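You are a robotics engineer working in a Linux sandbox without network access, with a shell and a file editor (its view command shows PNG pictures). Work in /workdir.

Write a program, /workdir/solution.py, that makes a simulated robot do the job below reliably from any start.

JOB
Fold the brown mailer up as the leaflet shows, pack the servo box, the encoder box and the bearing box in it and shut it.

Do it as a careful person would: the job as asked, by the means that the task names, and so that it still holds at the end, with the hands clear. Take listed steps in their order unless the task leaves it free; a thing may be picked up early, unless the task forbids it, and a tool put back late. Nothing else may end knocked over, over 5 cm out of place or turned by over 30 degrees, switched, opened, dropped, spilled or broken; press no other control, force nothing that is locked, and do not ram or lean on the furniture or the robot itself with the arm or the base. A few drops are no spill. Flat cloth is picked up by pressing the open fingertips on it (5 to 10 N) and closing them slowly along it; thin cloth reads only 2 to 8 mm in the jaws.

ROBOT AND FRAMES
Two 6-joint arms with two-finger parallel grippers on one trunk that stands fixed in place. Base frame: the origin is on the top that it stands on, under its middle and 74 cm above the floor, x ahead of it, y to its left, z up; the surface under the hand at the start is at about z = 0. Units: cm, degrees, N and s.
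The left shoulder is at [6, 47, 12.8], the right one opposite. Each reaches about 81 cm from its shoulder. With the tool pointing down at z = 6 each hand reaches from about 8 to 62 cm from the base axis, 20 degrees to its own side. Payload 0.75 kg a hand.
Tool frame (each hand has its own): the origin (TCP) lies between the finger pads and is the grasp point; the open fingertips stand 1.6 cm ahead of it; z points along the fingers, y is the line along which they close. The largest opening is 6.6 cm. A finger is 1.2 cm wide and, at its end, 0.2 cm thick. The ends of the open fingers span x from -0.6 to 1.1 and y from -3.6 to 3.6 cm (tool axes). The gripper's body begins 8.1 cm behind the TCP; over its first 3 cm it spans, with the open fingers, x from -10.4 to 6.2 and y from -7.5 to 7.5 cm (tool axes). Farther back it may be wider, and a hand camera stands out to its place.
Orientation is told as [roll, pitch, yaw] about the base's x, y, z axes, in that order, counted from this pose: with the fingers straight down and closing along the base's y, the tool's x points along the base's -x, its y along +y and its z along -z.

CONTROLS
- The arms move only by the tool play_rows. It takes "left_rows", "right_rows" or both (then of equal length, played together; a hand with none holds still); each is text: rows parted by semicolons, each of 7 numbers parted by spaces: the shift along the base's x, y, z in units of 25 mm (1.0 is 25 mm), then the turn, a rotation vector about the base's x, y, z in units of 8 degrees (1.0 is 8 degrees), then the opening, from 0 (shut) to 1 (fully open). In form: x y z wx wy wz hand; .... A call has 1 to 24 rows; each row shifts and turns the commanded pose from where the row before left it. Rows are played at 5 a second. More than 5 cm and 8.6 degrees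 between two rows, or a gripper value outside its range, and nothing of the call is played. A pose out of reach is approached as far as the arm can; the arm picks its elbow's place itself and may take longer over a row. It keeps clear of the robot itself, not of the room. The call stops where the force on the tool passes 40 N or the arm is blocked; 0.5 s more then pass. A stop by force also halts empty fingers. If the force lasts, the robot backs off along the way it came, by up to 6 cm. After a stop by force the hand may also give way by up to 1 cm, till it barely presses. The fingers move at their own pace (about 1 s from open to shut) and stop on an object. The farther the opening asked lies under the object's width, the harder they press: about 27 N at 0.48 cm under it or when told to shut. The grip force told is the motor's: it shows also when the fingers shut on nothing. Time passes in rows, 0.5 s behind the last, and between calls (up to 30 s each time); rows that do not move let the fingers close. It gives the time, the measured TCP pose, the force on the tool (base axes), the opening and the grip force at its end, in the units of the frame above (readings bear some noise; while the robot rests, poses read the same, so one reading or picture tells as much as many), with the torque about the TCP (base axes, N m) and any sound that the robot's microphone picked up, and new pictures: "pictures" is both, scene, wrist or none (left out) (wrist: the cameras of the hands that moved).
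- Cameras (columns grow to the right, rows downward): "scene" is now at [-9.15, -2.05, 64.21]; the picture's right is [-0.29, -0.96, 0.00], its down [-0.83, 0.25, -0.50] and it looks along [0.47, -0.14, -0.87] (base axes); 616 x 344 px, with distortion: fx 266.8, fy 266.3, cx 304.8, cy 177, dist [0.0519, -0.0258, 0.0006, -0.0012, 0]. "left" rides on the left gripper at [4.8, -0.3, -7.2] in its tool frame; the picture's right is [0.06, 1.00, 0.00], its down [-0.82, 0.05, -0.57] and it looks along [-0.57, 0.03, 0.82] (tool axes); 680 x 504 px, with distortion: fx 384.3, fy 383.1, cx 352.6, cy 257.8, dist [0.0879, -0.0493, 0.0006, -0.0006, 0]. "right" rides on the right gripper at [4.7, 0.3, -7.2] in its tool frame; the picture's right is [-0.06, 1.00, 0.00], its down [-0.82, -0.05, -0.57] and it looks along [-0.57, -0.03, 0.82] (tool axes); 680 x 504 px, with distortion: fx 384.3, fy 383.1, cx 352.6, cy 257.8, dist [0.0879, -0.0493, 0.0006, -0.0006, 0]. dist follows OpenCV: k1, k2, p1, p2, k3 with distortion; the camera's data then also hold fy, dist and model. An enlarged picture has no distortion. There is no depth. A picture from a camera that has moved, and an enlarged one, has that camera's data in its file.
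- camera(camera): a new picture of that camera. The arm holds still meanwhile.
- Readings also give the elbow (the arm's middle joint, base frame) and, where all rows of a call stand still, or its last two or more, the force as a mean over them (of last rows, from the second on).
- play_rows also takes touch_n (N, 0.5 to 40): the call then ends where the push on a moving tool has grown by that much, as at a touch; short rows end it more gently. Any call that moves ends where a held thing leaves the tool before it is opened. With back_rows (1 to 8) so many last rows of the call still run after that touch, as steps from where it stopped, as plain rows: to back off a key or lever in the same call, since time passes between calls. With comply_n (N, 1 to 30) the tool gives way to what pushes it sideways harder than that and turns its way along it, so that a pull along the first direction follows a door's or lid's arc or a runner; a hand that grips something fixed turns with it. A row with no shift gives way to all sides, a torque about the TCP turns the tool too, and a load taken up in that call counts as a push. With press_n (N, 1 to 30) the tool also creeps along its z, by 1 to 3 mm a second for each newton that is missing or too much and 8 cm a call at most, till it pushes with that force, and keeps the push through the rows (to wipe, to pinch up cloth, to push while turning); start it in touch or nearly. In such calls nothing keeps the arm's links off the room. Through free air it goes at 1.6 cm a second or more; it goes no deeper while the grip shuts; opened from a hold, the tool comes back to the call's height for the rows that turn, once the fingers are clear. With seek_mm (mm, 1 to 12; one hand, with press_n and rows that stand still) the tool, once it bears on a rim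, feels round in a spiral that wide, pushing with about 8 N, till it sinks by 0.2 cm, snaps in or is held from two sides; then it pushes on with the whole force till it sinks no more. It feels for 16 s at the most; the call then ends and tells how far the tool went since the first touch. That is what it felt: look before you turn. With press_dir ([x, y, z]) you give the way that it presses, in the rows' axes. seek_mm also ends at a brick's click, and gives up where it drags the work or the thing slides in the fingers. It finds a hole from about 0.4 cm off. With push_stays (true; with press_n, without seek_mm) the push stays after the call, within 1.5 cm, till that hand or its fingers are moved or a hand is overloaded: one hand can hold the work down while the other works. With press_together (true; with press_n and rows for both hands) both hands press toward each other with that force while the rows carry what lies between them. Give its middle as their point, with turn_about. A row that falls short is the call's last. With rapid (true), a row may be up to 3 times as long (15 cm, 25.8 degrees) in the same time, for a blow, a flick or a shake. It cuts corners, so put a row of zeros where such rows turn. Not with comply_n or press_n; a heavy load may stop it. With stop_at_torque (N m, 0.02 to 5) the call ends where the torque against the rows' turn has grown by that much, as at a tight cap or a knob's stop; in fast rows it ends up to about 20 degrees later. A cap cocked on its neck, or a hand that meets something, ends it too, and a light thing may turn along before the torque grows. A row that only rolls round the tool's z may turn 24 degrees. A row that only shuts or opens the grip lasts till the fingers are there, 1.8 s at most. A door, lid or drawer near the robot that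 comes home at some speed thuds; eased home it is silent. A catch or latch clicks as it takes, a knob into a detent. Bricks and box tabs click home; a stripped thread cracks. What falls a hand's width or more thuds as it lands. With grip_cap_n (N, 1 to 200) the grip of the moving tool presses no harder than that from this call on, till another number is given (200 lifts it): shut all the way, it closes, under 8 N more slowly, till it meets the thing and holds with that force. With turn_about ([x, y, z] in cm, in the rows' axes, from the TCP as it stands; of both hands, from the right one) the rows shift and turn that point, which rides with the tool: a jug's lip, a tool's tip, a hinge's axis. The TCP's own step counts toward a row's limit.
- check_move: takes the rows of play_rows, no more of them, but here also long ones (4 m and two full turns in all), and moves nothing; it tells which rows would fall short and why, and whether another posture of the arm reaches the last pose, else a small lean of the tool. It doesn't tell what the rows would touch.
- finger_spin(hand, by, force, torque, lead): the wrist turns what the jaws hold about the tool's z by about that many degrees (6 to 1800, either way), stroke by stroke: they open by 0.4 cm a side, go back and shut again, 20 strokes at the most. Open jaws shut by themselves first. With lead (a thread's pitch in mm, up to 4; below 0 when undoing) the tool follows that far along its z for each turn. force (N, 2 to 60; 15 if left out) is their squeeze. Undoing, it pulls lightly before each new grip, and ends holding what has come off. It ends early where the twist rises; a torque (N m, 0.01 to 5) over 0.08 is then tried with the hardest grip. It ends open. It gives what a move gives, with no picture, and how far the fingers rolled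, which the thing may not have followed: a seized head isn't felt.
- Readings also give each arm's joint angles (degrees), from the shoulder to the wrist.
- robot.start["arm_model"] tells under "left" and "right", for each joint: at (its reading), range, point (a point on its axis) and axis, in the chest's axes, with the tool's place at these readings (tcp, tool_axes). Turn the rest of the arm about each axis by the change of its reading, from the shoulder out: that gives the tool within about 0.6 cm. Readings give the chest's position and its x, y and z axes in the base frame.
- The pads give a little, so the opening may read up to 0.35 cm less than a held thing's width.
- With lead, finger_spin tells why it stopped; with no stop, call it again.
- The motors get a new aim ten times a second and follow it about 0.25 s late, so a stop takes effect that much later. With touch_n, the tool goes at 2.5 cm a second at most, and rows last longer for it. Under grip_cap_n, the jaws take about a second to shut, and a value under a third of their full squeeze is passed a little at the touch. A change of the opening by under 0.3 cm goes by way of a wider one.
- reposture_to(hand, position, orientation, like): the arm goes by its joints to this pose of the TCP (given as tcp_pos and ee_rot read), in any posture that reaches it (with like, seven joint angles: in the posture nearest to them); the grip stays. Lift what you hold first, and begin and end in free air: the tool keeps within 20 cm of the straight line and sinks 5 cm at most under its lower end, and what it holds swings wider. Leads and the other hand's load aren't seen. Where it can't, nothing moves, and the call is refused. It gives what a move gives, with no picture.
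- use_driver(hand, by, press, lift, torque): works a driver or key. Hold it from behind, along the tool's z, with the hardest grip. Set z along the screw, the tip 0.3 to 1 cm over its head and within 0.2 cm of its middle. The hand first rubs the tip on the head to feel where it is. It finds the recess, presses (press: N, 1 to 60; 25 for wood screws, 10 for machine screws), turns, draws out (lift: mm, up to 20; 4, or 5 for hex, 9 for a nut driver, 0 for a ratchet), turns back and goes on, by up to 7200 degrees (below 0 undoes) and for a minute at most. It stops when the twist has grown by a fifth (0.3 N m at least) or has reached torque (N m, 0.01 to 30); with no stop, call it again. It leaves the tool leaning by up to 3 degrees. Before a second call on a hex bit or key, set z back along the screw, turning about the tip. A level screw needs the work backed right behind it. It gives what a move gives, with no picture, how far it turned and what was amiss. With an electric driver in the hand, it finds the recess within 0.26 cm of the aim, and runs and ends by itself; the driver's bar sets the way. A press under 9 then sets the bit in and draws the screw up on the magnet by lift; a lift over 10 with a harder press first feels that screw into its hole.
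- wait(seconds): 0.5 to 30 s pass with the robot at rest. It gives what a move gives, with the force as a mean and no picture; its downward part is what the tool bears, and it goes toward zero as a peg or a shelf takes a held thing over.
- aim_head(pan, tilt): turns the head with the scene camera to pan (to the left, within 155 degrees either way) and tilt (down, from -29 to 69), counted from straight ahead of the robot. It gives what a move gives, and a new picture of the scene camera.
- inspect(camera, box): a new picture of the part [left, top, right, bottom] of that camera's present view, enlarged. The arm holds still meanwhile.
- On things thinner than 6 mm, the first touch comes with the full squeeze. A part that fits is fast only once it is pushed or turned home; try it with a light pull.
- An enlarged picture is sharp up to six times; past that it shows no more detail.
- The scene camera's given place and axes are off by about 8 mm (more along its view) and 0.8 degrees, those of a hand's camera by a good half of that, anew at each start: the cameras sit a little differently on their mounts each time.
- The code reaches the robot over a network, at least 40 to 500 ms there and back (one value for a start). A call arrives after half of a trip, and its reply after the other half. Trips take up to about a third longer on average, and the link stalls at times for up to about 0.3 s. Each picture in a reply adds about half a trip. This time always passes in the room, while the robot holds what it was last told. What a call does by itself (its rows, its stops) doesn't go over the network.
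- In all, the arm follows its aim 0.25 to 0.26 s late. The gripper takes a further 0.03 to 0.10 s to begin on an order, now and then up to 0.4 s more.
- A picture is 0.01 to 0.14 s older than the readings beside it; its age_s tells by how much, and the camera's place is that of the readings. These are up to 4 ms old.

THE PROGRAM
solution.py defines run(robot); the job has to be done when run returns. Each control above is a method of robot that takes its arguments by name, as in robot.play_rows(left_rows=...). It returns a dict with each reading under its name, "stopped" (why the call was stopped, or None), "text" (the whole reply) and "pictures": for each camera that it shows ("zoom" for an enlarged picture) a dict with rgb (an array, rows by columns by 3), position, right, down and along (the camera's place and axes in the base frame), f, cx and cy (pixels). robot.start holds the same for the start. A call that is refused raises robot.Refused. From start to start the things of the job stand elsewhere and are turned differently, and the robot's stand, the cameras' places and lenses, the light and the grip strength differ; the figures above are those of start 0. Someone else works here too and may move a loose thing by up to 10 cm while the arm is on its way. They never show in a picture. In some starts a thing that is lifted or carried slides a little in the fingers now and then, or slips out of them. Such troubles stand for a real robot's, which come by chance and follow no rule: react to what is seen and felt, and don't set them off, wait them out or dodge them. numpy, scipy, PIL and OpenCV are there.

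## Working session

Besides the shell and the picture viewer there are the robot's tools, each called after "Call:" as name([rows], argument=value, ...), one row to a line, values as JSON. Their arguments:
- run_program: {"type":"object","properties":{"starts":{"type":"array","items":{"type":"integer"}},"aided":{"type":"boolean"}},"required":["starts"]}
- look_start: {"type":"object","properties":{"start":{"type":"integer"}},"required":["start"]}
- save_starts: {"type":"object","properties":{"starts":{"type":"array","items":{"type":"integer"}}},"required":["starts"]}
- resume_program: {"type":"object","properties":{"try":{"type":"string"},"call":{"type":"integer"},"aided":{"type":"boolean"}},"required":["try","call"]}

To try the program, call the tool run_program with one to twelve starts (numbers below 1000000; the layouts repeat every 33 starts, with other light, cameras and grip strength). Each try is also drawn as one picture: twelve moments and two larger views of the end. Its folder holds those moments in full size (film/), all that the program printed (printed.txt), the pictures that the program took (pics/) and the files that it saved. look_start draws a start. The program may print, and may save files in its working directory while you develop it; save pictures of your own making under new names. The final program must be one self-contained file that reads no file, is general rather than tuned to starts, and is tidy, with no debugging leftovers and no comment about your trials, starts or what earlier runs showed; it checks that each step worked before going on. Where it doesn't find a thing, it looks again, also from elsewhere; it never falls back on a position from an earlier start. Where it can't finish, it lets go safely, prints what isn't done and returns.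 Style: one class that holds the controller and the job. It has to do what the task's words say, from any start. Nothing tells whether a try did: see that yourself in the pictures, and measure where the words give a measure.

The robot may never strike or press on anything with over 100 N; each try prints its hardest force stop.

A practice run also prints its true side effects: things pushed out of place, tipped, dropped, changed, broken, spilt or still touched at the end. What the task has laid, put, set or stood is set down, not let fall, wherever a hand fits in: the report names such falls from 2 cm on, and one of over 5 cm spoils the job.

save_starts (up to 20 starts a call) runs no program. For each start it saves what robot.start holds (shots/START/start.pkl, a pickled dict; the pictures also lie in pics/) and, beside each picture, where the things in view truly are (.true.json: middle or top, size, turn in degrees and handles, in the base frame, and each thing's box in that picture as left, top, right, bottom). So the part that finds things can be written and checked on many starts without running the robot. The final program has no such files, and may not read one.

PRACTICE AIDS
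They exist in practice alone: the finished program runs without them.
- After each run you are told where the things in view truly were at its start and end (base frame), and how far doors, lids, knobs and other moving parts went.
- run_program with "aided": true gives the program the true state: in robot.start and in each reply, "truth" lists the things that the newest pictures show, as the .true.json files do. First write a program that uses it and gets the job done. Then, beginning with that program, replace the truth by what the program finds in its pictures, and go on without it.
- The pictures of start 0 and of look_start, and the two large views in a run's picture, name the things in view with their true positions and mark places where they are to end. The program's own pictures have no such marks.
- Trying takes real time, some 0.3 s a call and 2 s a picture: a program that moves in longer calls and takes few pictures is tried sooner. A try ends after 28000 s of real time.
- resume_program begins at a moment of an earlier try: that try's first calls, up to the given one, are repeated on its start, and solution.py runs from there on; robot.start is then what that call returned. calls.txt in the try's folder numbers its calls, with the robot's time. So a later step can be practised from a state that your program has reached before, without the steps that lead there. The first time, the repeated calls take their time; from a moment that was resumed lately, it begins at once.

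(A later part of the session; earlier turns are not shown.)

```bash
cd /workdir; cat dev/devjob.py dev/common.py
```

```text
import pickle, os, copy, glob
np.set_printoptions(precision=2, suppress=True, linewidth=200)
class DevJob(MailerJob):
    tag = ''
    def __init__(self, robot, resume=None):
        if resume:
            old = pickle.load(open(glob.glob(f'/workdir/runs/{resume[0]}*')[0] + '/log.pkl', 'rb'))[:resume[1] + 1]
            last = [l for l in old if 'scene' in (l.get('pictures') or {})][-1]
            self.log = [l if l is last or l is old[0] else dict(l, pictures={}) for l in old]
            if 'state' in old[-1]: self.__dict__.update(copy.deepcopy(old[-1]['state']))
            else:
                self.log0 = old[0]; MailerJob.__init__(self, SimpleNamespace(start=old[0]))
                l = [l for l in old if 'left_tcp_pos' in l][-1]
                for h, a in self.arms.items():
                    a.q = np.array(l[h + '_joint angles'])[JOINTS]; a.goal = a.q.copy(); a.aim = a.q - SAG_PER_NM * weight_torque(a, a.q); a.asked = a.opening = max(0, min(6.6, l[h + '_opening']))
            self.robot = robot
        else:
            self.log = [dict(robot.start, tag='start', call='start')]
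            super().__init__(robot)
    def snap(self):
        st = {k: v for k, v in self.__dict__.items() if k not in ('robot', 'log', 'log0', 'reply')}
        st['reply'] = {k: v for k, v in self.reply.items() if k not in ('pictures', 'text')}
        self.log[-1]['state'] = copy.deepcopy(st)
    def call(self, name, **args):
        r = super().call(name, **args)
        self.log.append(dict(r, tag=self.tag, call=name, args=args, q={h: a.q + a.offsets for h, a in self.arms.items()}, goal={h: a.goal + a.offsets for h, a in self.arms.items()}))
        if r.get('stopped'): print('STOP', len(self.log) - 1, r['stopped'][:95])
        for k in r:
            if 'sound' in k or 'hear' in k: print('  SOUND', len(self.log) - 1, k, r[k])
        self.snap()
        return r
    def play(self, *a, **k):
        ok = super().play(*a, **k); self.snap(); return ok
    def save(self): pickle.dump(self.log, open('log.pkl', 'wb'))
    def show(self, h, tag=''):
        p, R = self.pose(h); g, G = self.goal(h)
        print(tag, h[0], 'goal', g, 'err', p - g, 'rot', round(float(np.linalg.norm(to_rotvec(R @ G.T))), 1), 'F', np.round(self.reply[h + '_force']), 'op', self.arms[h].opening)
    def zoom(self, P, half=70, tag=''):
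        c = [l['pictures']['scene'] for l in self.log if 'scene' in (l.get('pictures') or {})][-1]
        d = np.asarray(P, float) - c['position']; u = c['cx'] + c['f'] * (d @ c['right']) / (d @ c['along']); v = c['cy'] + c['f'] * (d @ c['down']) / (d @ c['along'])
        hw, hh = half, half * 344 / 616; u = min(max(u, hw), 616 - hw); v = min(max(v, hh), 344 - hh)
        self.tag = tag
        r = self.call('inspect', camera='scene', box=[int(u - hw), int(v - hh), int(u + hw), int(v + hh)]); self.tag = ''
        self.tell(r, tag); return r
    def tell(self, r, tag=''):
        A = {t['name'][13:].replace('right ', 'R').replace('left ', 'L').replace(' wall', '').replace(' ', ''): round(t['now']) for t in r.get('truth', []) if 'now' in t}
        M = [(t['centre'], t['yaw'], t['tilt']) for t in r.get('truth', []) if t['name'] == 'brown mailer']
        print('  #%d' % (len(self.log) - 1), tag, ' '.join(f'{k}={v}' for k, v in A.items() if v), *M)
    def locate(self, r=None, tag=None):
        """mailer state from the truth"""
        self.tag = tag or ''; r = r or self.call('inspect', camera='scene', box=[158, 30, 458, 198]); self.tag = ''
        if not hasattr(self, 'state'): self.state = dict.fromkeys(PANELS, 0.0)
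        for t in r['truth']:
            if t['name'] == 'brown mailer': self.state.update(x=t['centre'][0], y=t['centre'][1], yaw=t['yaw'] - 90)
            elif 'now' in t:
                n = t['name'][13:].replace('lid wing', 'wing').replace('wall top', 'top').replace(' wall', '').replace('tuck flap', 'tuck')
                n = n.replace('left', 'R').replace('right', 'left').replace('R', 'right')
                if n in PANELS: self.state[n] = t['now']
                else: print('??', n)
        if tag is not None: self.tell(r, tag)
        self.snap(); return r
    def tell(self, r, tag=''):
        A = {t['name'][13:].replace('right ', 'L').replace('left ', 'R').replace(' wall', '').replace(' ', ''): round(t['now']) for t in r.get('truth', []) if 'now' in t}
        M = [(t['centre'], t['yaw'], t['tilt']) for t in r.get('truth', []) if t['name'] == 'brown mailer']
        print('  #%d' % (len(self.log) - 1), tag, ' '.join(f'{k}={v}' for k, v in sorted(A.items()) if v), *M)
    def W(self, *p): return vec(self.state['x'], self.state['y'], 0) + self.D(*p)
    def D(self, *p): return turn(Z, self.state['yaw']) @ vec(*p)
    def hold(self, h, p, shaft, housing, depth=0.9, via=7):
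        R = leaning(self.D(*shaft), self.D(*housing)); low = 0.6 * abs(R[2, 0]) + 0.2 * abs(R[2, 1]); p = self.W(*p, CARD + low)
        self.go(h, p + via * Z, R, 0); self.move(h, (p + 1.0 * Z,), free=True); self.move(h, (p - depth * Z,), step=0.4)
    def press(self, h, p, shaft, housing, n=12, via=7, stay=True, op=0):
        R = leaning(self.D(*shaft), self.D(*housing)); low = 0.6 * abs(R[2, 0]) + 0.2 * abs(R[2, 1]); p = self.W(*p, CARD + low)
        self.go(h, p + via * Z, R, op); self.move(h, (p + 0.8 * Z,), free=True)
        self.move(h, (p,), *[(p,)] * 4, step=0.4, press_n=n, press_dir=[0, 0, -1], push_stays=stay)
    def drag(self, h, x, y, yaw=0, at=(-1.5, 0), via=4, lean=0.35, op=0):
        sg = SIDES[h]; self.press(h, at, (0.1, sg * lean, 1), (1, 0, 0), 12, via, False, op)
        tip, R = self.goal(h); T = turn(Z, yaw - self.state['yaw']); to = vec(x, y, 0) + T @ (tip - self.W(0, 0, 0))
        self.move(h, (to, T @ R), step=0.5, press_n=12, press_dir=[0, 0, -1]); self.move(h, (to,), (to,), (to,), (to,), press_n=1, press_dir=[0, 0, -1]); self.show(h)
        self.rise(h, 5); self.locate(tag='dragged')
    def unpress(self, h, dz=1.5):
        self.move(h, *[(None,)] * 6, press_n=1, press_dir=[0, 0, -1]); self.rest(h); self.move(h, (self.pose(h)[0] + dz * Z,), step=0.5, free=True); self.show(h, 'unpressed')
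    def force(self, h, *poses, **o):
        """move, going on after a stop that is not one by force"""
        for k in range(3):
            if self.move(h, *poses, **o) or 'left the tool' not in self.reply['stopped']: return
            here = self.pose(h)[0]; k = int(np.argmin([np.linalg.norm(p[0] - here) for p in poses])); poses = poses[min(k + 1, len(poses) - 1):]
    def both(self, L, R, step=2.5, **o):
        """poses for both hands, kept in step pose by pose"""
        paths = {h: [] for h in HANDS}; keep = {h: (a.goal, a.asked) for h, a in self.arms.items()}
        for l, r in zip(L, R):
            n = max(len(self.line(h, [p], step)) for h, p in (('left', l), ('right', r)))
            for h, p in (('left', l), ('right', r)):
                a = self.arms[h]; end = self.line(h, [p], step)[-1]
                paths[h] += [(a.goal + (end[0] - a.goal) * k / n, end[1]) for k in range(1, n + 1)]; a.goal, a.asked = end
        for h, a in self.arms.items(): a.goal, a.asked = keep[h]
        return self.play(paths, **o)
    def rise(self, h, dz=8, d=(0, 0, 0)):
        p = self.goal(h)[0]; self.move(h, (p + Z,), (p + dz * Z + vec(*d),), free=True)
def start1(d):
    d.arms['left'].offsets=vec(.06,.26,-.1,-.72,.45,.95); d.arms['right'].offsets=vec(1.18,.36,-.07,-3.24,-.42,.67)
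def arc(d,hx,sg,r,a,y,o=0.5):
    """tip outside a panel hinged at x=hx that opens toward sg*x"""
    return d.W(hx+sg*(r*cos(a)+o*sin(a)),y,CARD/2+r*sin(a)-o*cos(a))
def thing(r,name): return [t for t in r['truth'] if t['name']==name][0]
def fork(d,th,be,ga,y,op,r=5.9):
    er=vec(-cos(th),0,sin(th)); ni=vec(sin(th),0,cos(th))
    sh=cos(ga)*(cos(be)*Y+sin(be)*ni)+sin(ga)*er; R=leaning(sh,er); c=R[:,1]*np.sign(R[:,1]@ni)
    o=.15+max(0,(10.5-y)*np.tan(np.radians(be-5)))
    return d.W(*(vec(-6.65,y,.15)+r*er-o*ni+op/2*c)),turn(Z,d.state['yaw'])@R,op
KEY=np.array(((14,31,0,6.6),(30,23,0,6.6),(45,13,4,6.6),(60,2,8,6.6),(75,-3,12,6.6),(90,-5,14,6.6),(110,-15,16,6.6),(125,-24,14,6.6),(145,-36,15,6.6)))
def forks(d,ths): return [fork(d,t,np.interp(t,KEY[:,0],KEY[:,1]),np.interp(t,KEY[:,0],KEY[:,2]),8.5,np.interp(t,KEY[:,0],KEY[:,3])) for t in ths]
def scoop(d,y,z):
    R=leaning(d.D(0,cos(31),sin(31)),d.D(-1,0,0)); c=R[:,1]*np.sign(R[2,1])
    return d.W(-11.6,y,z)+3.3*c,R,6.6
def table(th,T):
    T=np.array(T,float); return [np.interp(th,T[:,0],T[:,k]) for k in range(1,T.shape[1])]
PB=((52,-.25,.95,.2,-.2,9.3),(65,-.3,.94,.15,-.3,9.3),(78,-.4,.9,.15,-.5,9.3),(90,-.55,.8,.2,-.5,9),(100,-.65,.7,.3,-.3,6),(112,-.65,.65,.4,0,2),(140,-.55,.62,.55,0,2))
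def pushback(d,th,r=6.5,o=.6):
    a,b,c,h,y=table(th,PB)
    return arc(d,-6.65,-1,r,th,y,o),leaning(d.D(a,b,c),d.D(h,0,1)),0
def ori(d,h,az,el,roll):
    az*=SIDES[h]; roll*=SIDES[h]
    s=vec(cos(el)*cos(az),cos(el)*sin(az),sin(el)); up=vec(-sin(el)*cos(az),-sin(el)*sin(az),cos(el))
    return turn(Z,d.state['yaw'])@leaning(s,turn(s,roll)@up)
OTHER=dict(left='right',right='left')
def pressR(d,h,p,R,n=20,via=7,stay=True):
    low=0.6*abs(R[2,0])+0.2*abs(R[2,1]); p=d.W(*p,CARD+low)
    d.go(h,p+via*Z,R,0); d.move(h,(p+0.8*Z,),free=True)
    d.move(h,(p,),*[(p,)]*4,step=0.4,press_n=n,press_dir=[0,0,-1],push_stays=stay)
def must(d,ok):
    if not ok: d.zoom((30,0,3),110,'stopped'); raise Failure('stopped')
def ear(d,h,wall,top=160,hold=20):
    sg=SIDES[h]; sx=1 if wall=='front' else -1; st=dict(d.state); w0=st[wall]
    def at(ph,r=5.0):
        st[wall]=np.interp(ph,(0,40,100,150),(w0,88,88,80)); st[f'{h} {wall} ear']=ph
        az=np.interp(ph,(20,90,150),(70,85,105) if sx>0 else (95,85,62))
        return on_panel(st,f'{h} {wall} ear',sx*10.15,sg*(10.5+r),-0.7),ori(d,h,az,40,90),0
    p,R,_=at(-22); out=d.D(0,sg,0)
    must(d,d.go(h,p+4*out+8*Z,R,0)); must(d,d.move(h,(p+4*out+Z,),(p+3*out,),free=True)); must(d,d.move(h,(p,),step=1))
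    must(d,d.move(h,*[at(a) for a in range(-10,top+1,10)],step=1)); d.locate(tag=f'{h} {wall} ear')
    d.call('wait',seconds=hold)
    must(d,d.move(h,*[at(a) for a in range(top-10,69,-16)],step=1.5)); must(d,d.move(h,(d.goal(h)[0]+4*out+2*Z,),(d.goal(h)[0]+8*out+8*Z,),free=True)); d.locate(tag='free')
def sidewall(d,h):
    sg=SIDES[h]
    def P(x,y,z): return d.W(x,sg*y,z)
    R=ori(d,h,50,25,90)
    must(d,d.go(h,P(9,27,8),R,0)); must(d,d.move(h,(P(9,27,0),),(P(8.3,26.5,-2.6),),free=True)); must(d,d.move(h,(P(5.3,24.3,-2.6),),(P(5.2,24.2,0),),step=0.6)); d.locate(tag='under')
    def up(th):
        r,x,az,el=table(th,((0,13.4,5.2,50,25),(25,13.2,4.5,55,22),(50,12.3,2.5,80,15),(70,11,1,90,15),(90,9.6,1,90,15)))
        return P(x,10.82+r*cos(th)+.4*sin(th),.15+r*sin(th)-.4*cos(th)),ori(d,h,az,el,90),0
    must(d,d.move(h,*[up(a) for a in range(5,81,5)],step=1.2)); d.zoom((33,sg*10,5),90,'80')
    def roll(ps,r=4.5):
        c2=vec(10.82-.66*sin(ps/2),7.48+.66*cos(ps/2)); Ti=c2+r*vec(-sin(ps),cos(ps))+.2*vec(cos(ps),sin(ps))
        el,=table(ps,((0,14),(45,32),(90,62),(120,84),(135,90))); w=vec(sin(el),-cos(el))
        op=min(6.5,max(0,(11.0-Ti[0])/w[0])); m=Ti+op/2*w
        return P(1,*m),ori(d,h,90,el,90),op
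    t,R,op=roll(0); must(d,d.move(h,(t+d.D(0,sg*1.5,0),R,op),(t+d.D(0,sg*1.5,0),R,op),roll(0),step=1)); d.zoom((33,sg*10,5),90,'0')
    for a,b in ((0,60),(60,120),(120,160)):
        d.force(h,*[roll(p) for p in range(a+5,b+1,5)],step=1); d.zoom((33,sg*10,5),90,str(b)); d.show(h)
    d.force(h,*[roll(p) for p in range(165,181,5)],step=1); t,R,op=roll(180); d.force(h,(t,R,0)); d.zoom((33,sg*10,5),90,'shut'); d.show(h)
def pressR(d,h,p,R,n=20,via=7,stay=True):
    low=0.6*abs(R[2,0])+0.2*abs(R[2,1]); p=d.W(*p,CARD+low)
    must(d,d.go(h,p+via*Z,R,0)); must(d,d.move(h,(p+1.5*Z,),free=True)); must(d,d.move(h,(p+0.6*Z,),step=.5,free=True))
    for k,m in ((6,4),(0.7*n,3),(n,4)):
        must(d,d.move(h,*[(None,)]*k if False else [(None,)]*m,press_n=k,press_dir=[0,0,-1],push_stays=stay and k==n))
def ear(d,h,wall,top=160,hold=20,u=3.0):
    sg=SIDES[h]; sx=1 if wall=='front' else -1; st=dict(d.state); w0=st[wall]; e0=min(0,st[f'{h} {wall} ear'])
    def at(ph,r=5.0):
        st[wall]=np.interp(ph,(0,40,100,150),(w0,90,90,84)); st[f'{h} {wall} ear']=ph
        az=np.interp(ph,(-60,-20,20,90,150),(55,65,70,85,105) if sx>0 else (110,100,95,85,62))
        return on_panel(st,f'{h} {wall} ear',sx*(6.65+u),sg*(10.5+r),-0.7),ori(d,h,az,40,90),0
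    p,R,_=at(e0-22); out=d.D(sx*sin(-e0),sg*cos(e0),0)
    must(d,d.go(h,p+4*out+8*Z,R,0)); must(d,d.move(h,(p+4*out+Z,),(p+3*out,),free=True)); must(d,d.move(h,(p,),step=1)); out=d.D(0,sg,0)
    must(d,d.move(h,*[at(a) for a in np.arange(top,e0-15,-10)[::-1]],step=1)); d.locate(tag=f'{h} {wall} ear')
    d.call('wait',seconds=hold)
    must(d,d.move(h,*[at(a) for a in range(top-10,69,-16)],step=1.5)); must(d,d.move(h,(d.goal(h)[0]+4*out+2*Z,),(d.goal(h)[0]+8*out+8*Z,),free=True)); d.locate(tag='free')
def nudge(d,h,wall,hold=10):
    sg=SIDES[h]; sx=1 if wall=='front' else -1; R=ori(d,h,65 if sx>0 else 112,35,90)
    def P(x,y,z): return d.W(sx*x,sg*y,z)
    must(d,d.go(h,P(10,17,10 if sx>0 else 7),R,0)); must(d,d.move(h,(P(10,14,5),),(P(9.7,9,5),),free=True)); must(d,d.move(h,(P(6.9,9,5),),step=.5)); d.locate(tag='nudge')
    d.call('wait',seconds=hold); must(d,d.move(h,(P(9.7,9,5),),step=.4)); must(d,d.move(h,(P(10,14,5),),(P(8,20,8),),free=True)); d.locate(tag='free')
def carry(d,h,x,y,yaw=0):
    sg=SIDES[h]; R=leaning(d.D(0,sg*sin(22),cos(22)),d.D(0,-sg,0)); p=d.W(6.65,sg*4,3.8)
    must(d,d.go(h,p+9*Z,R,4)); must(d,d.move(h,(p+4.5*Z,),free=True)); must(d,d.move(h,(p,),step=1)); d.move(h,(p,R,0)); d.locate(tag='pinched')
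    T=turn(Z,yaw-d.state['yaw']); to=vec(x,y,0)+T@(p-d.W(0,0,0))
    must(d,d.move(h,(to+0.1*Z,T@R),step=1)); d.move(h,(None,None,4)); must(d,d.move(h,(to+9*Z,),step=1.5)); d.locate(tag='carried')
def nudge(d,h,wall,hold=10):
    sg=SIDES[h]; sx=1 if wall=='front' else -1; R=ori(d,h,65,35,90) if sx>0 else ori(d,h,100,20,-30)
    def P(x,y,z): return d.W(sx*x,sg*y,z)
    must(d,d.go(h,P(10.5,19,10 if sx>0 else 7),R,0)); must(d,d.move(h,(P(10.5,14,5),),(P(10.5,9.3,5),),free=True)); must(d,d.move(h,(P(7.0,9.3,5),),step=.5)); d.locate(tag='nudge')
    d.call('wait',seconds=hold); must(d,d.move(h,(P(10,9.3,5),),step=.3)); must(d,d.move(h,(P(10,14,5),),(P(8,22,8),),free=True)); d.locate(tag='free')
```

```bash
cd /workdir; for f in e13 e18 e21 e24 e25 e26 e27 e28; do echo "#### $f"; cat dev/$f.py; done; echo; cat tools/dry.py tools/opt.py tools/clear.py tools/pics.py
```

```text
#### e13
def run(robot):
    d = DevJob(robot); start1(d)
    try:
        r=d.call('aim_head',pan=0,tilt=69); d.locate(r)
        t=thing(r,'encoder box'); print(t)
        p=vec(*t['centre'][:2],0.5); R=turn(Z,t['yaw']-180)@tool_axes(-Z,Y)
        d.go('left',p+8*Z,R); d.move('left',(p+2.5*Z,),free=True); d.move('left',(p,),step=1); d.move('left',(p,R,0)); d.show('left')
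        d.move('left',(p+6*Z,),free=True); p=vec(-2,29,0.6); R=turn(Z,-100)@tool_axes(-Z,Y); d.go('left',p+6*Z,R); d.move('left',(p+2*Z,),free=True); d.move('left',(p,),step=0.7); d.move('left',(p,R,6.6)); d.rise('left',14,(14,0,0))
        d.hold('right',(-2,0),(-.1,-.2,1),(-1,-.6,0),0.7)
        d.move('right',(d.goal('right')[0]+vec(9.5,3,0),),step=0.6); d.rise('right',2); d.locate(tag='dragged')
        d.hold('right',(-2,1),(-.25,-.25,1),(-1,-.6,0),via=3); d.locate(tag='held')
        y=5; R=leaning(d.D(.5,.7,.52),d.D(0,-1,1))
        d.go('left',d.W(15.8,y,8),R,0); d.move('left',(d.W(15.8,y,0),),(d.W(15.3,y,-2.8),),free=True)
        d.move('left',(d.W(12.6,y,-2.5),),(d.W(12.2,y,0.5),),step=0.5); d.locate(tag='under')
        R2=leaning(d.D(.45,.5,.75),d.D(0,-1,1))
        d.move('left',*[(arc(d,6.65,1,5.4,a,y),) for a in range(10,91,5)],step=1.2); d.zoom((30,0,5),110,'F90')
        d.move('left',(arc(d,6.65,1,5.4,90,y),R2),*[(arc(d,6.65,1,5.4,a,y),) for a in range(95,151,5)],step=1.2); d.show('left'); d.zoom((30,0,5),110,'F150')
        for t in (30,30):
            d.call('wait',seconds=t); d.zoom((30,0,5),110,'held')
        d.move('left',*[(arc(d,6.65,1,5.4,a,y),) for a in range(150,59,-10)],step=1.2); d.rise('left',10,(2,6,0)); d.locate(tag='free')
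        d.move('right',(d.goal('right')[0]+vec(35.6-d.state['x'],0,0),),step=0.6); d.rise('right',14,(-4,-12,0)); d.locate(tag='P2')
    finally: d.save()
#### e18
def fork(d,th,be,ga,y,op,r=5.9):
    er=vec(-cos(th),0,sin(th)); ni=vec(sin(th),0,cos(th))
    sh=cos(ga)*(cos(be)*Y+sin(be)*ni)+sin(ga)*er; R=leaning(sh,er); c=R[:,1]*np.sign(R[:,1]@ni)
    o=.15+max(0,(10.5-y)*np.tan(np.radians(be-5)))
    return d.W(*(vec(-6.65,y,.15)+r*er-o*ni+op/2*c)),turn(Z,d.state['yaw'])@R,op
KEY=np.array(((14,31,0,6.6),(30,23,0,6.6),(45,13,4,6.6),(60,2,8,6.6),(75,-3,12,6.6),(90,-5,14,6.6),(110,-15,16,6.6),(125,-24,14,2.6),(145,-36,15,2.4)))
def forks(d,ths): return [fork(d,t,np.interp(t,KEY[:,0],KEY[:,1]),np.interp(t,KEY[:,0],KEY[:,2]),8.5,np.interp(t,KEY[:,0],KEY[:,3])) for t in ths]
def scoop(d,y,z):
    R=leaning(d.D(0,cos(31),sin(31)),d.D(-1,0,0)); c=R[:,1]*np.sign(R[2,1])
    return d.W(-11.6,y,z)+3.3*c,R,6.6
def run(robot):
    d = DevJob(robot,('028',30))
    try:
        EDGE=39.1; d.locate(); d.rest('right'); d.rise('right',4)
        d.drag('right',EDGE-5,-16,at=(-2.5,0))
        d.go('left',*scoop(d,21,12),-1); d.move('left',scoop(d,19.5,3),free=True); d.move('left',scoop(d,18,0.7),step=1,free=True)
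        R=leaning(d.D(.3,-.45,.83),d.D(1,.2,0)); p=d.W(9,2,0.45)
        d.go('right',p+8*Z,R,0); d.move('right',(p+Z,),free=True)
        lever=p[0]-EDGE; want=0.45-lever*np.tan(np.radians(11)); z=want-0.2
        for k in range(4):
            d.move('right',(vec(p[0],p[1],z),),step=0.3); miss=d.pose('right')[0][2]-want; print('z',z,miss)
            if miss<0.1: break
            z-=min(0.6,1.5*miss)
        d.zoom((28,-15,3),110,'tilt')
        d.move('left',scoop(d,12.5,0.7),step=0.7)
        d.move('right',(p+Z,),step=0.4); d.rise('right',3)
        d.press('right',(0,4),(.55,-.45,.7),(1,.5,0),n=20,via=3); d.locate(tag='held')
        d.move('left',*forks(d,[14]),step=0.7); d.zoom((28,-15,3),110,'14')
        d.move('left',*forks(d,range(20,61,5)),step=1); d.zoom((28,-15,3),110,'60'); d.show('left')
        d.move('left',*forks(d,range(65,106,5)),step=1); d.zoom((28,-15,3),110,'105'); d.show('left')
    finally: d.save()
#### e21
def run(robot):
    d = DevJob(robot,('032',60))
    try:
        EDGE=39.1; d.locate()
        d.move('left',*forks(d,range(110,121,5)),step=1); d.zoom((28,-15,6),110,'120'); d.show('left')
        d.call('wait',seconds=20); d.locate(tag='held')
        d.move('left',*forks(d,range(110,49,-10)),step=1.5)
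        t,R,o=forks(d,[52])[0]; d.move('left',(t+d.D(0,12,1.5),),(t+d.D(-6,16,8),),free=True)
        d.unpress('right'); d.locate(tag='stage1')
        d.drag('right',EDGE-9.6,-16,at=(0,0),via=2)
        d.press('right',(4,0.5),(.55,-.55,.62),(1,.6,0),n=20,via=3); d.locate(tag='held')
        t,R,o=pushback(d,d.state['back']-8); d.go('left',t+d.D(0,13,2),R,0,-1); d.move('left',(t+d.D(0,10,0),),free=True); d.move('left',(t,),step=1.5)
        d.move('left',*[pushback(d,a) for a in range(50,101,5)],step=1); d.zoom((26,-15,6),110,'100'); d.show('left')
        d.move('left',*[pushback(d,a) for a in range(105,131,5)],step=1); d.zoom((26,-15,6),110,'130'); d.show('left')
        d.move('left',*[pushback(d,a) for a in range(133,146,3)],step=1); d.zoom((26,-15,6),110,'145'); d.show('left')
        d.call('wait',seconds=25); d.zoom((26,-15,6),110,'held')
        d.move('left',*[pushback(d,a) for a in range(140,59,-8)],step=1.5)
        t=d.goal('left')[0]; d.move('left',(t+d.D(0,12,1.5),),(t+d.D(0,16,10),),free=True); d.unpress('right'); d.locate(tag='free')
    finally: d.save()
#### e24
def run(robot):
    d = DevJob(robot,('035',77))
    try:
        EDGE=39.1; d.locate()
        d.move('right',(d.goal('right')[0]+d.D(3,-12,3),),free=True)
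        pressR(d,'right',(2.5,-16),ori(d,'right',80,48,30),n=20,via=4); d.locate(tag='held')
        t,R,o=pushback(d,d.state['back']-10); d.go('left',t+d.D(0,13,2),R,0,-1); d.move('left',(t+d.D(0,10,0),),free=True); d.move('left',(t,),step=1.5)
        must(d,d.move('left',*[pushback(d,a) for a in range(45,101,5)],step=1)); d.locate(tag='100')
        must(d,d.move('left',*[pushback(d,a) for a in range(105,131,5)],step=1)); d.zoom((26,-15,6),110,'130'); d.locate(); must(d,abs(d.state['yaw'])<12)
        must(d,d.move('left',*[pushback(d,a) for a in range(135,156,5)],step=1)); d.locate(tag='155'); d.show('left')
        must(d,d.move('left',*[pushback(d,a) for a in range(158,168,3)],step=1)); d.zoom((26,-15,6),110,'167'); d.show('left')
        d.call('wait',seconds=25); d.locate(tag='held')
        d.move('left',*[pushback(d,a) for a in range(160,75,-8)],step=1.5)
        t=d.goal('left')[0]; d.move('left',(t+d.D(-2,10,0),),(t+d.D(-2,16,3),),free=True); d.unpress('right'); d.locate(tag='free')
        d.move('right',(d.goal('right')[0]+d.D(2,-6,9),),(d.goal('right')[0]+d.D(12,-2,9),),free=True)
        y=8.5; R=leaning(d.D(.5,-.7,.52),d.D(0,1,1))
        d.go('right',d.W(15.8,y,8),R,0)
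        R=ori(d,'left',85,58,90); d.go('left',d.W(-1.5,24,12),R,0); pressR(d,'left',(-1.5,16.3),R,n=20,via=5); d.locate(tag='held')
        must(d,d.move('right',(d.W(15.8,y,0),),(d.W(15.3,y,-2.8),),free=True))
        must(d,d.move('right',(d.W(12.6,y,-2.5),),(d.W(12.2,y,0.5),),step=0.5)); d.locate(tag='under')
        R2=leaning(d.D(.45,-.6,.66),d.D(0,1,1))
        must(d,d.move('right',*[(arc(d,6.65,1,5.6,a,y),) for a in range(10,91,5)],step=1.2)); d.zoom((30,-15,5),110,'F90')
        must(d,d.move('right',(arc(d,6.65,1,5.6,90,y),R2),*[(arc(d,6.65,1,5.6,a,y),) for a in range(95,156,5)],step=1.2)); d.show('right'); d.locate(tag='F155')
        must(d,d.move('right',*[(arc(d,6.65,1,5.6,a,y),) for a in range(158,174,3)],step=1.2)); d.show('right'); d.zoom((30,-15,5),110,'F173')
        d.call('wait',seconds=25); d.locate(tag='held')
        d.move('right',*[(arc(d,6.65,1,5.6,a,y),) for a in range(160,69,-10)],step=1.2); d.rise('right',12,(2,-10,0)); d.unpress('left'); d.locate(tag='free')
    finally: d.save()
#### e25
def run(robot):
    d = DevJob(robot,('039',132))
    try:
        EDGE=39.1; d.locate()
        d.move('left',(d.goal('left')[0]+vec(2,8,8),),(d.goal('left')[0]+vec(0,28,14),),free=True)
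        carry(d,'right',EDGE-3.5,0)
        for h in HANDS:
            o=OTHER[h]; pressR(d,o,(0.5,SIDES[o]*4),ori(d,o,60,72,135),via=11); d.locate(tag='held')
            for wall in ('back','front'): ear(d,h,wall)
            if h=='left': d.unpress(o); d.move(o,(d.goal(o)[0]+10*Z,),(d.goal(o)[0]+vec(0,SIDES[o]*14,11),),free=True)
        nudge(d,'right','front'); nudge(d,'right','back')
        d.move('right',(d.W(8,-24,10),),free=True)
        sidewall(d,'right')
    finally: d.save()
#### e26
def run(robot):
    d = DevJob(robot,('041',215))
    try:
        EDGE=39.1; d.locate(); o='left'
        d.unpress(o); d.move(o,(d.goal(o)[0]+vec(1,0,10),),(d.goal(o)[0]+vec(3,14,11),),free=True)
        d.go('right',d.W(7,-22,13),ori(d,'right',70,60,60),4)
        carry(d,'right',EDGE-4.2,0,3); d.move('right',(d.goal('right')[0]+vec(0,-18,0),),free=True)
        pressR(d,o,(0.5,SIDES[o]*4),ori(d,o,60,72,135),via=11); d.locate(tag='held')
        sidewall(d,'right')
    finally: d.save()
#### e27
def run(robot):
    d = DevJob(robot,('043',256)); h='right'; sg=-1
    try:
        d.locate(); d.rest(h); R=ori(d,h,90,90,90)
        def P(y,z): return d.W(1,sg*y,z)
        d.force(h,(P(10.0,4.2),R,0),step=.3); d.locate(tag='lifted'); d.show(h)
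        d.force(h,(P(9.6,4.2),R,4.2)); d.locate(tag='opened'); d.show(h)
        d.force(h,(P(9.4,1.6),R,4.2),step=.5); d.locate(tag='low'); d.show(h)
        d.force(h,(P(9.7,1.6),R,3),(P(10.1,1.7),R,2),(P(10.4,1.9),R,1),(P(10.5,2.0),R,0),step=.3); d.force(h,(None,None,0)); d.zoom((33,sg*10,5),70,'shut'); d.show(h)
        d.force(h,(P(10.5,2.8),R,0),step=.3); d.locate(tag='lifted'); d.show(h)
        d.force(h,(None,None,4.2)); d.zoom((33,sg*10,5),70,'opened'); d.show(h)
    finally: d.save()
#### e28
def run(robot):
    d = DevJob(robot,('044',270)); h='right'; sg=-1
    try:
        d.locate(); R=ori(d,h,90,90,90)
        def P(y,z): return d.W(1,sg*y,z)
        d.move(h,(P(10.5,7),R,4.2),free=True); d.move(h,(P(10.5,11),R,4.2),free=True); d.locate(tag='clear'); d.show(h)
        d.tag='wrist'; d.call('camera',camera='left'); d.call('camera',camera='right'); d.tag=''
        d.move(h,(P(10.3,9),R,0),free=True); d.move(h,(P(10.3,8.3),R,0),step=.4); d.show(h)
        for n in (3,8,14):
            d.move(h,*[(None,)]*5,press_n=n,press_dir=[0,0,-1]); d.locate(tag='press%d'%n); d.show(h); print(d.log[-2]['text'].split('\n')[-3:])
        d.unpress(h); d.locate(tag='free'); d.call('wait',seconds=10); d.locate(tag='later')
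    finally: d.save()

"""dry run of solution.py against a perfect kinematic robot (checks reach only)"""
import sys,pickle,glob,os,numpy as np
src=open('/workdir/solution.py').read(); G={}; exec(src,G)
L=pickle.load(open(glob.glob('/workdir/runs/'+(sys.argv[1] if len(sys.argv)>1 else '019')+'*')[0]+'/log.pkl','rb'))
k=int(sys.argv[2]) if len(sys.argv)>2 else 1
class R:
    start=L[0]
    class Refused(Exception): pass
    def __getattr__(s,n):
        return lambda **a:dict(stopped=None,text='',truth=L[k]['truth'],pictures={'scene':L[1]['pictures']['scene']})
J=G['MailerJob']; old=J.play; W={}
def play(self,paths,free=False,**o):
    for h,p in paths.items():
        a=self.arms[h]; qs=np.array([q for q,_ in p]); reach=max(np.linalg.norm(G['forward'](a,q)[2][4]-a.points[1]) for q in qs)
        jump=np.abs(np.diff(np.vstack([a.q,qs]),axis=0)).max()
        if reach>55 or np.abs(qs[:,4]).min()<15 or jump>15: print('  WARN',h,'reach %.0f q5min %.0f jump %.0f'%(reach,np.abs(qs[:,4]).min(),jump),qs[-1].round(),G['forward'](a,qs[-1])[0].round())
        if os.environ.get('V'): print('   ',h,qs[-1].round(),G['forward'](a,qs[-1])[0].round(),'minz %.1f'%min(G['forward'](a,q)[0][2] for q in qs),'reach %.0f'%reach)
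        a.q=a.goal=p[-1][0]; a.asked=a.opening=p[-1][1]
    return True
oc=J.call
def call(self,name,**a):
    if name=='reposture_to':
        arm=self.arms[a['hand']]; arm.q=np.array(a['like'])[G['JOINTS']]; print('   reposture',a['hand'],arm.q.round())
    return oc(self,name,**a)
J.call=call
J.play=play; G['DevJob'].show=lambda *a,**k:None; G['DevJob'].snap=lambda s:None; G['DevJob'].tell=lambda *a,**k:None; G['DevJob'].save=lambda s:None
od=G['DevJob'].drag
def drag(self,h,x,y,yaw=0,**a):
    od(self,h,x,y,yaw,**a)
    for t in L[k]['truth']:
        if t['name']=='brown mailer': t['centre']=[x,y,.2]; t['yaw']=yaw+90
    self.locate()
G['DevJob'].drag=drag
if 'carry' in G:
    oc2=G['carry']
    def carry(d,h,x,y,yaw=0,**a):
        oc2(d,h,x,y,yaw,**a)
        for t in L[k]['truth']:
            if t['name']=='brown mailer': t['centre']=[x,y,.2]; t['yaw']=yaw+90
        d.locate()
    G['carry']=carry
G['run'](R())
"""search for one hand orientation that suits a whole path (mailer frame)"""
exec(open('/workdir/tools/clear.py').read())
import functools
def thin(P,s): return P[np.unique(np.round(P/s),axis=0,return_index=True)[1]]
@functools.lru_cache(None)
def coarse(opening,bare):
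    H=handpts(opening); F=np.vstack([H['fin+'],H['fin-']]); F=F[F[:,2]<-bare]
    return thin(F,.6),thin(np.vstack(list(FIX.values())),1.0)
def sdf_setup():
    for p in PANELS.values():
        p.lo=p.outline.min(0)-4; n=((p.outline.max(0)+4-p.lo)/.1).astype(int)+1
        g=np.stack(np.mgrid[:n[0],:n[1]],-1).reshape(-1,2)*.1+p.lo; p.sdf=polydist(g,p.outline).reshape(n)
sdf_setup()
def poses_of(st): return [(n,p)+panel_pose(st,n) for n,p in PANELS.items()]
def gap(PP,P,skip=(),cap=3.0):
    best,who=cap,''
    for n,p,rot,sh in PP:
        if n in skip: continue
        Q=(P-sh)@rot; I=np.round((Q[:,:2]-p.lo)/.1).astype(int); m=(I>=0).all(1)&(I<p.sdf.shape).all(1)
        if not m.any(): continue
        pd=p.sdf[I[m,0],I[m,1]]; z=Q[m,2]; dz=np.abs(z)-.15
        d=np.hypot(np.maximum(pd,0),np.maximum(dz,0)).min()
        if d<.35:
            i=pd<0; j=dz<.35
            if i.any() and j.any() and z[i].max()>0>z[i].min(): d=min(d,-min(z[i].max(),-z[i].min(),max(0,-pd[j].min())))
        if d<best: best,who=d,short(n)
    return best,who
def ori(az,el,roll):
    s=vec(cos(el)*cos(az),cos(el)*sin(az),sin(el)); up=vec(-sin(el)*cos(az),-sin(el)*sin(az),cos(el))
    return leaning(s,turn(s,roll)@up)
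def judge(hand,path,R,ats,opening=0,edge=99,bare=2.5,others=(),bend=1,floor=-9,skip=()):
    """path: [(panel poses, tip[, R, opening])] -> worst margin, what"""
    worst=(9,'')
    for it in path:
        PP,tip=it[:2]; Rr=it[2] if len(it)>2 else R; op=round(it[3] if len(it)>3 else opening,1)
        F,B=coarse(op,bare); F=tip+F@Rr.T; B=tip+B@Rr.T
        g,w=gap(PP,F,skip); worst=min(worst,(g*2.5,'fin:'+w)); g,w=gap(PP,B); worst=min(worst,(g,'body:'+w))
        for P,k in((F,2.5),(B,1)): worst=min(worst,(k*np.where(P[:,2]>0,np.hypot(np.maximum(P[:,0]-edge,0),P[:,2]),np.maximum(P[:,0]-edge,P[:,2])).min(),'table'))
        for T in others: worst=min(worst,(T.query(np.vstack([F,B]))[0].min()*.7,'other'))
        if worst[0]<floor: return worst
    a=JOB.arms[hand]
    for at in ats:
        q=None
        for it in path:
            PP,tip=it[:2]; Rr=it[2] if len(it)>2 else R
            try: q=JOB.posture(hand,tip+vec(*at,0),Rr,bend) if q is None else inverse(a,tip+vec(*at,0)-TIP*Rr[:,2],Rr,q)[0]
            except Failure: return (-9,'unreach')
            P=forward(a,q)[2]; worst=min(worst,((58-np.linalg.norm(P[4]-a.points[1]))/2,'reach'),((q[4]*bend-10)/6,'singular'),((164-q[2])/4,'folded'),(min((q-a.limits[:,0]).min(),(a.limits[:,1]-q).min())/6,'limit'))
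            g,w=gap(PP,P[2]-vec(*at,0)+np.outer(np.linspace(0,1,20),P[4]-P[2]),cap=8); worst=min(worst,(g-3.5 if w else 9,'arm:'+w))
            if worst[0]<floor: return worst
    return worst
def tree(tip,R,op=0):
    from scipy.spatial import cKDTree
    return cKDTree(tip+np.vstack(coarse(op,0))@R.T)
def search(hand,path,ats,azs,els,rolls=range(-180,180,30),top=5,**k):
    path=[(poses_of(s),t) for s,t in path]; out=[]; floor=-1
    for az in azs:
        for el in els:
            for roll in rolls:
                m,w=judge(hand,path,ori(az,el,roll),ats,floor=floor,**k)
                if m>floor: out.append((m,az,el,roll,w)); out.sort(reverse=True); out=out[:top]; floor=out[-1][0] if len(out)==top else floor
    for m,az,el,roll,w in out: print('   %.2f az %d el %d roll %d  %s'%(m,az,el,roll,w))
"""hand vs panels clearance, in the mailer frame"""
import sys,glob,pickle,numpy as np,cv2
from scipy.spatial import ConvexHull
exec(''.join(open(f).read() for f in sorted(glob.glob('/workdir/src/*.py'))))
np.set_printoptions(precision=2,suppress=True,linewidth=200)
def hullpts(V,step=0.45):
    V=np.array(V,float); out=[]
    for a,b,c in V[ConvexHull(V).simplices]:
        n=int(max(np.linalg.norm(a-b),np.linalg.norm(a-c),np.linalg.norm(b-c))/step)+1
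        i,j=np.mgrid[:n+1,:n+1]; m=i+j<=n; out.append(a+np.outer(i[m]/n,b-a)+np.outer(j[m]/n,c-a))
    P=np.vstack(out); return P[np.unique(np.round(P/0.25),axis=0,return_index=True)[1]]
def prism(xu,hy): return hullpts([(x,y,-u) for x,u in xu for y in (-hy,hy)])
FING=hullpts([(x,y,0) for x in(-.6,.6) for y in(0,.2)]+[(x,y,-8) for x in(-2.5,2.5) for y in(.7,2.75)]+[(x,y,-9.6) for x in(-2,2) for y in(.7,2.75)],0.3)
FIX={'rail':prism([(-2.7,9.6),(2.7,9.6),(2.7,12.5),(-2.7,12.5)],7.8),'house':prism([(-9.6,10.5),(-12.2,14.7),(-8,17),(-6,12.7),(-4,13),(-4,15)],2.1),
 'cube':prism([(3,10),(5,8.8),(6.2,10.5),(4.5,11.7)],1.2),'body':prism([(-4,10),(3,10),(3,23),(-4,23)],2.7)}
def handpts(opening):
    d=dict(FIX)
    for s,n in((1,'+'),(-1,'-')):
        F=(FING+vec(0,opening/2,0))*vec(1,s,1); d['tip'+n]=F[F[:,2]>-1.2]; d['fin'+n]=F[F[:,2]<=-1.2]
    return d
def polydist(P,poly):
    a=poly; b=np.roll(poly,-1,0); e=b-a; w=P[:,None]-a
    t=np.clip((w*e).sum(-1)/np.maximum((e*e).sum(-1),1e-9),0,1); d=np.linalg.norm(w-t[...,None]*e,axis=-1).min(1)
    c=((a[:,1]>P[:,None,1])!=(b[:,1]>P[:,None,1]))&(w[...,0]<e[:,0]*w[...,1]/np.where(e[:,1]==0,1e-9,e[:,1]))
    return np.where(c.sum(1)%2==1,-d,d)
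def flat(**k):
    s=dict.fromkeys(PANELS,0.0); s.update(x=0,y=0,yaw=0); s.update({n.replace('_',' '):v for n,v in k.items()}); return s
def short(n): return n.replace('left ','L').replace('right ','R').replace(' ear','E')
def clear(state,tip,R,opening=0,edge=99,lim=1.0,skip=()):
    """{part:panel: clearance}; negative = roughly how deep"""
    H={n:tip+P@R.T for n,P in handpts(opening).items()}; out={}
    for n,P in H.items():
        d=np.where(P[:,2]>0,np.hypot(np.maximum(P[:,0]-edge,0),P[:,2]),np.maximum(P[:,0]-edge,P[:,2])).min()
        if d<lim and n[:3]!='tip': out[n+':table']=d
    for pn,pan in PANELS.items():
        if pn in skip: continue
        rot,sh=panel_pose(state,pn); lo,hi=pan.outline.min(0)-lim,pan.outline.max(0)+lim
        for n,P in H.items():
            Q=(P-sh)@rot; m=(Q[:,:2]>lo).all(1)&(Q[:,:2]<hi).all(1)
            if not m.any() or np.abs(Q[m,2]).min()>lim+.15: continue
            Q=Q[m]; pd=polydist(Q[:,:2],pan.outline); dz=np.abs(Q[:,2])-.15
            d=np.hypot(np.maximum(pd,0),np.maximum(dz,0)).min()
            if d<.1:
                i=pd<0; j=dz<.15
                d=-min(max(0,Q[i,2].max()+.15),max(0,.15-Q[i,2].min()),max(0,-pd[j].min())) if i.any() else 0
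            if d<lim: out[n+':'+short(pn)]=d
    return out
def fmt(c): return ' '.join(f'{k}={v:.1f}' for k,v in sorted(c.items(),key=lambda kv:kv[1]))
def handgap(a,b):
    from scipy.spatial import cKDTree
    A,B=[np.vstack([t+P@R.T for P in handpts(o).values()]) for t,R,o in (a,b)]
    return cKDTree(A[::2]).query(B[::2])[0].min()
JOB=MailerJob(SimpleNamespace(start=pickle.load(open('/workdir/shots/1/start.pkl','rb'))))
def reach(hand,tip,R,at=(0,0),bend=1):
    try: q=JOB.posture(hand,tip+vec(*at,0),R,bend)
    except Failure: return 'UNREACHABLE'
    a=JOB.arms[hand]; return 'reach %.0f q=%s'%(np.linalg.norm(forward(a,q)[2][4]-a.points[1]),q.round().astype(int))
def armclear(state,hand,tip,R,at,bend=1,lim=2.5):
    try: q=JOB.posture(hand,tip+vec(*at,0),R,bend)
    except Failure: return {}
    P=forward(JOB.arms[hand],q)[2]-vec(*at,0); pts=P[2]+np.outer(np.linspace(0,1,40),P[4]-P[2]); out={}
    for pn,pan in PANELS.items():
        rot,sh=panel_pose(state,pn); Q=(pts-sh)@rot
        d=np.hypot(np.maximum(polydist(Q[:,:2],pan.outline),0),Q[:,2]).min()-3.5
        if d<lim: out['arm:'+short(pn)]=d
    return out
"""pics.py run [first last] : grid of the tagged pictures of a run"""
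import sys; sys.path.insert(0,'/workdir/tools')
from vis import *
L=load(sys.argv[1]); ks=[int(k) for k in sys.argv[2].split(',')] if len(sys.argv)>2 and sys.argv[2]!='-' else [k for k,l in enumerate(L) if l['tag'] and k and l.get('pictures')]
sc=float(sys.argv[3]) if len(sys.argv)>3 else 0.7; cols=int(sys.argv[4]) if len(sys.argv)>4 else 3
ims=[];lab=[]
for k in ks:
    for n,p in (L[k].get('pictures') or {}).items(): ims.append(p['rgb']); lab.append(f"{k} {L[k]['tag']}")
grid(ims,cols,'p',sc,lab,0.8); print(lab)
```

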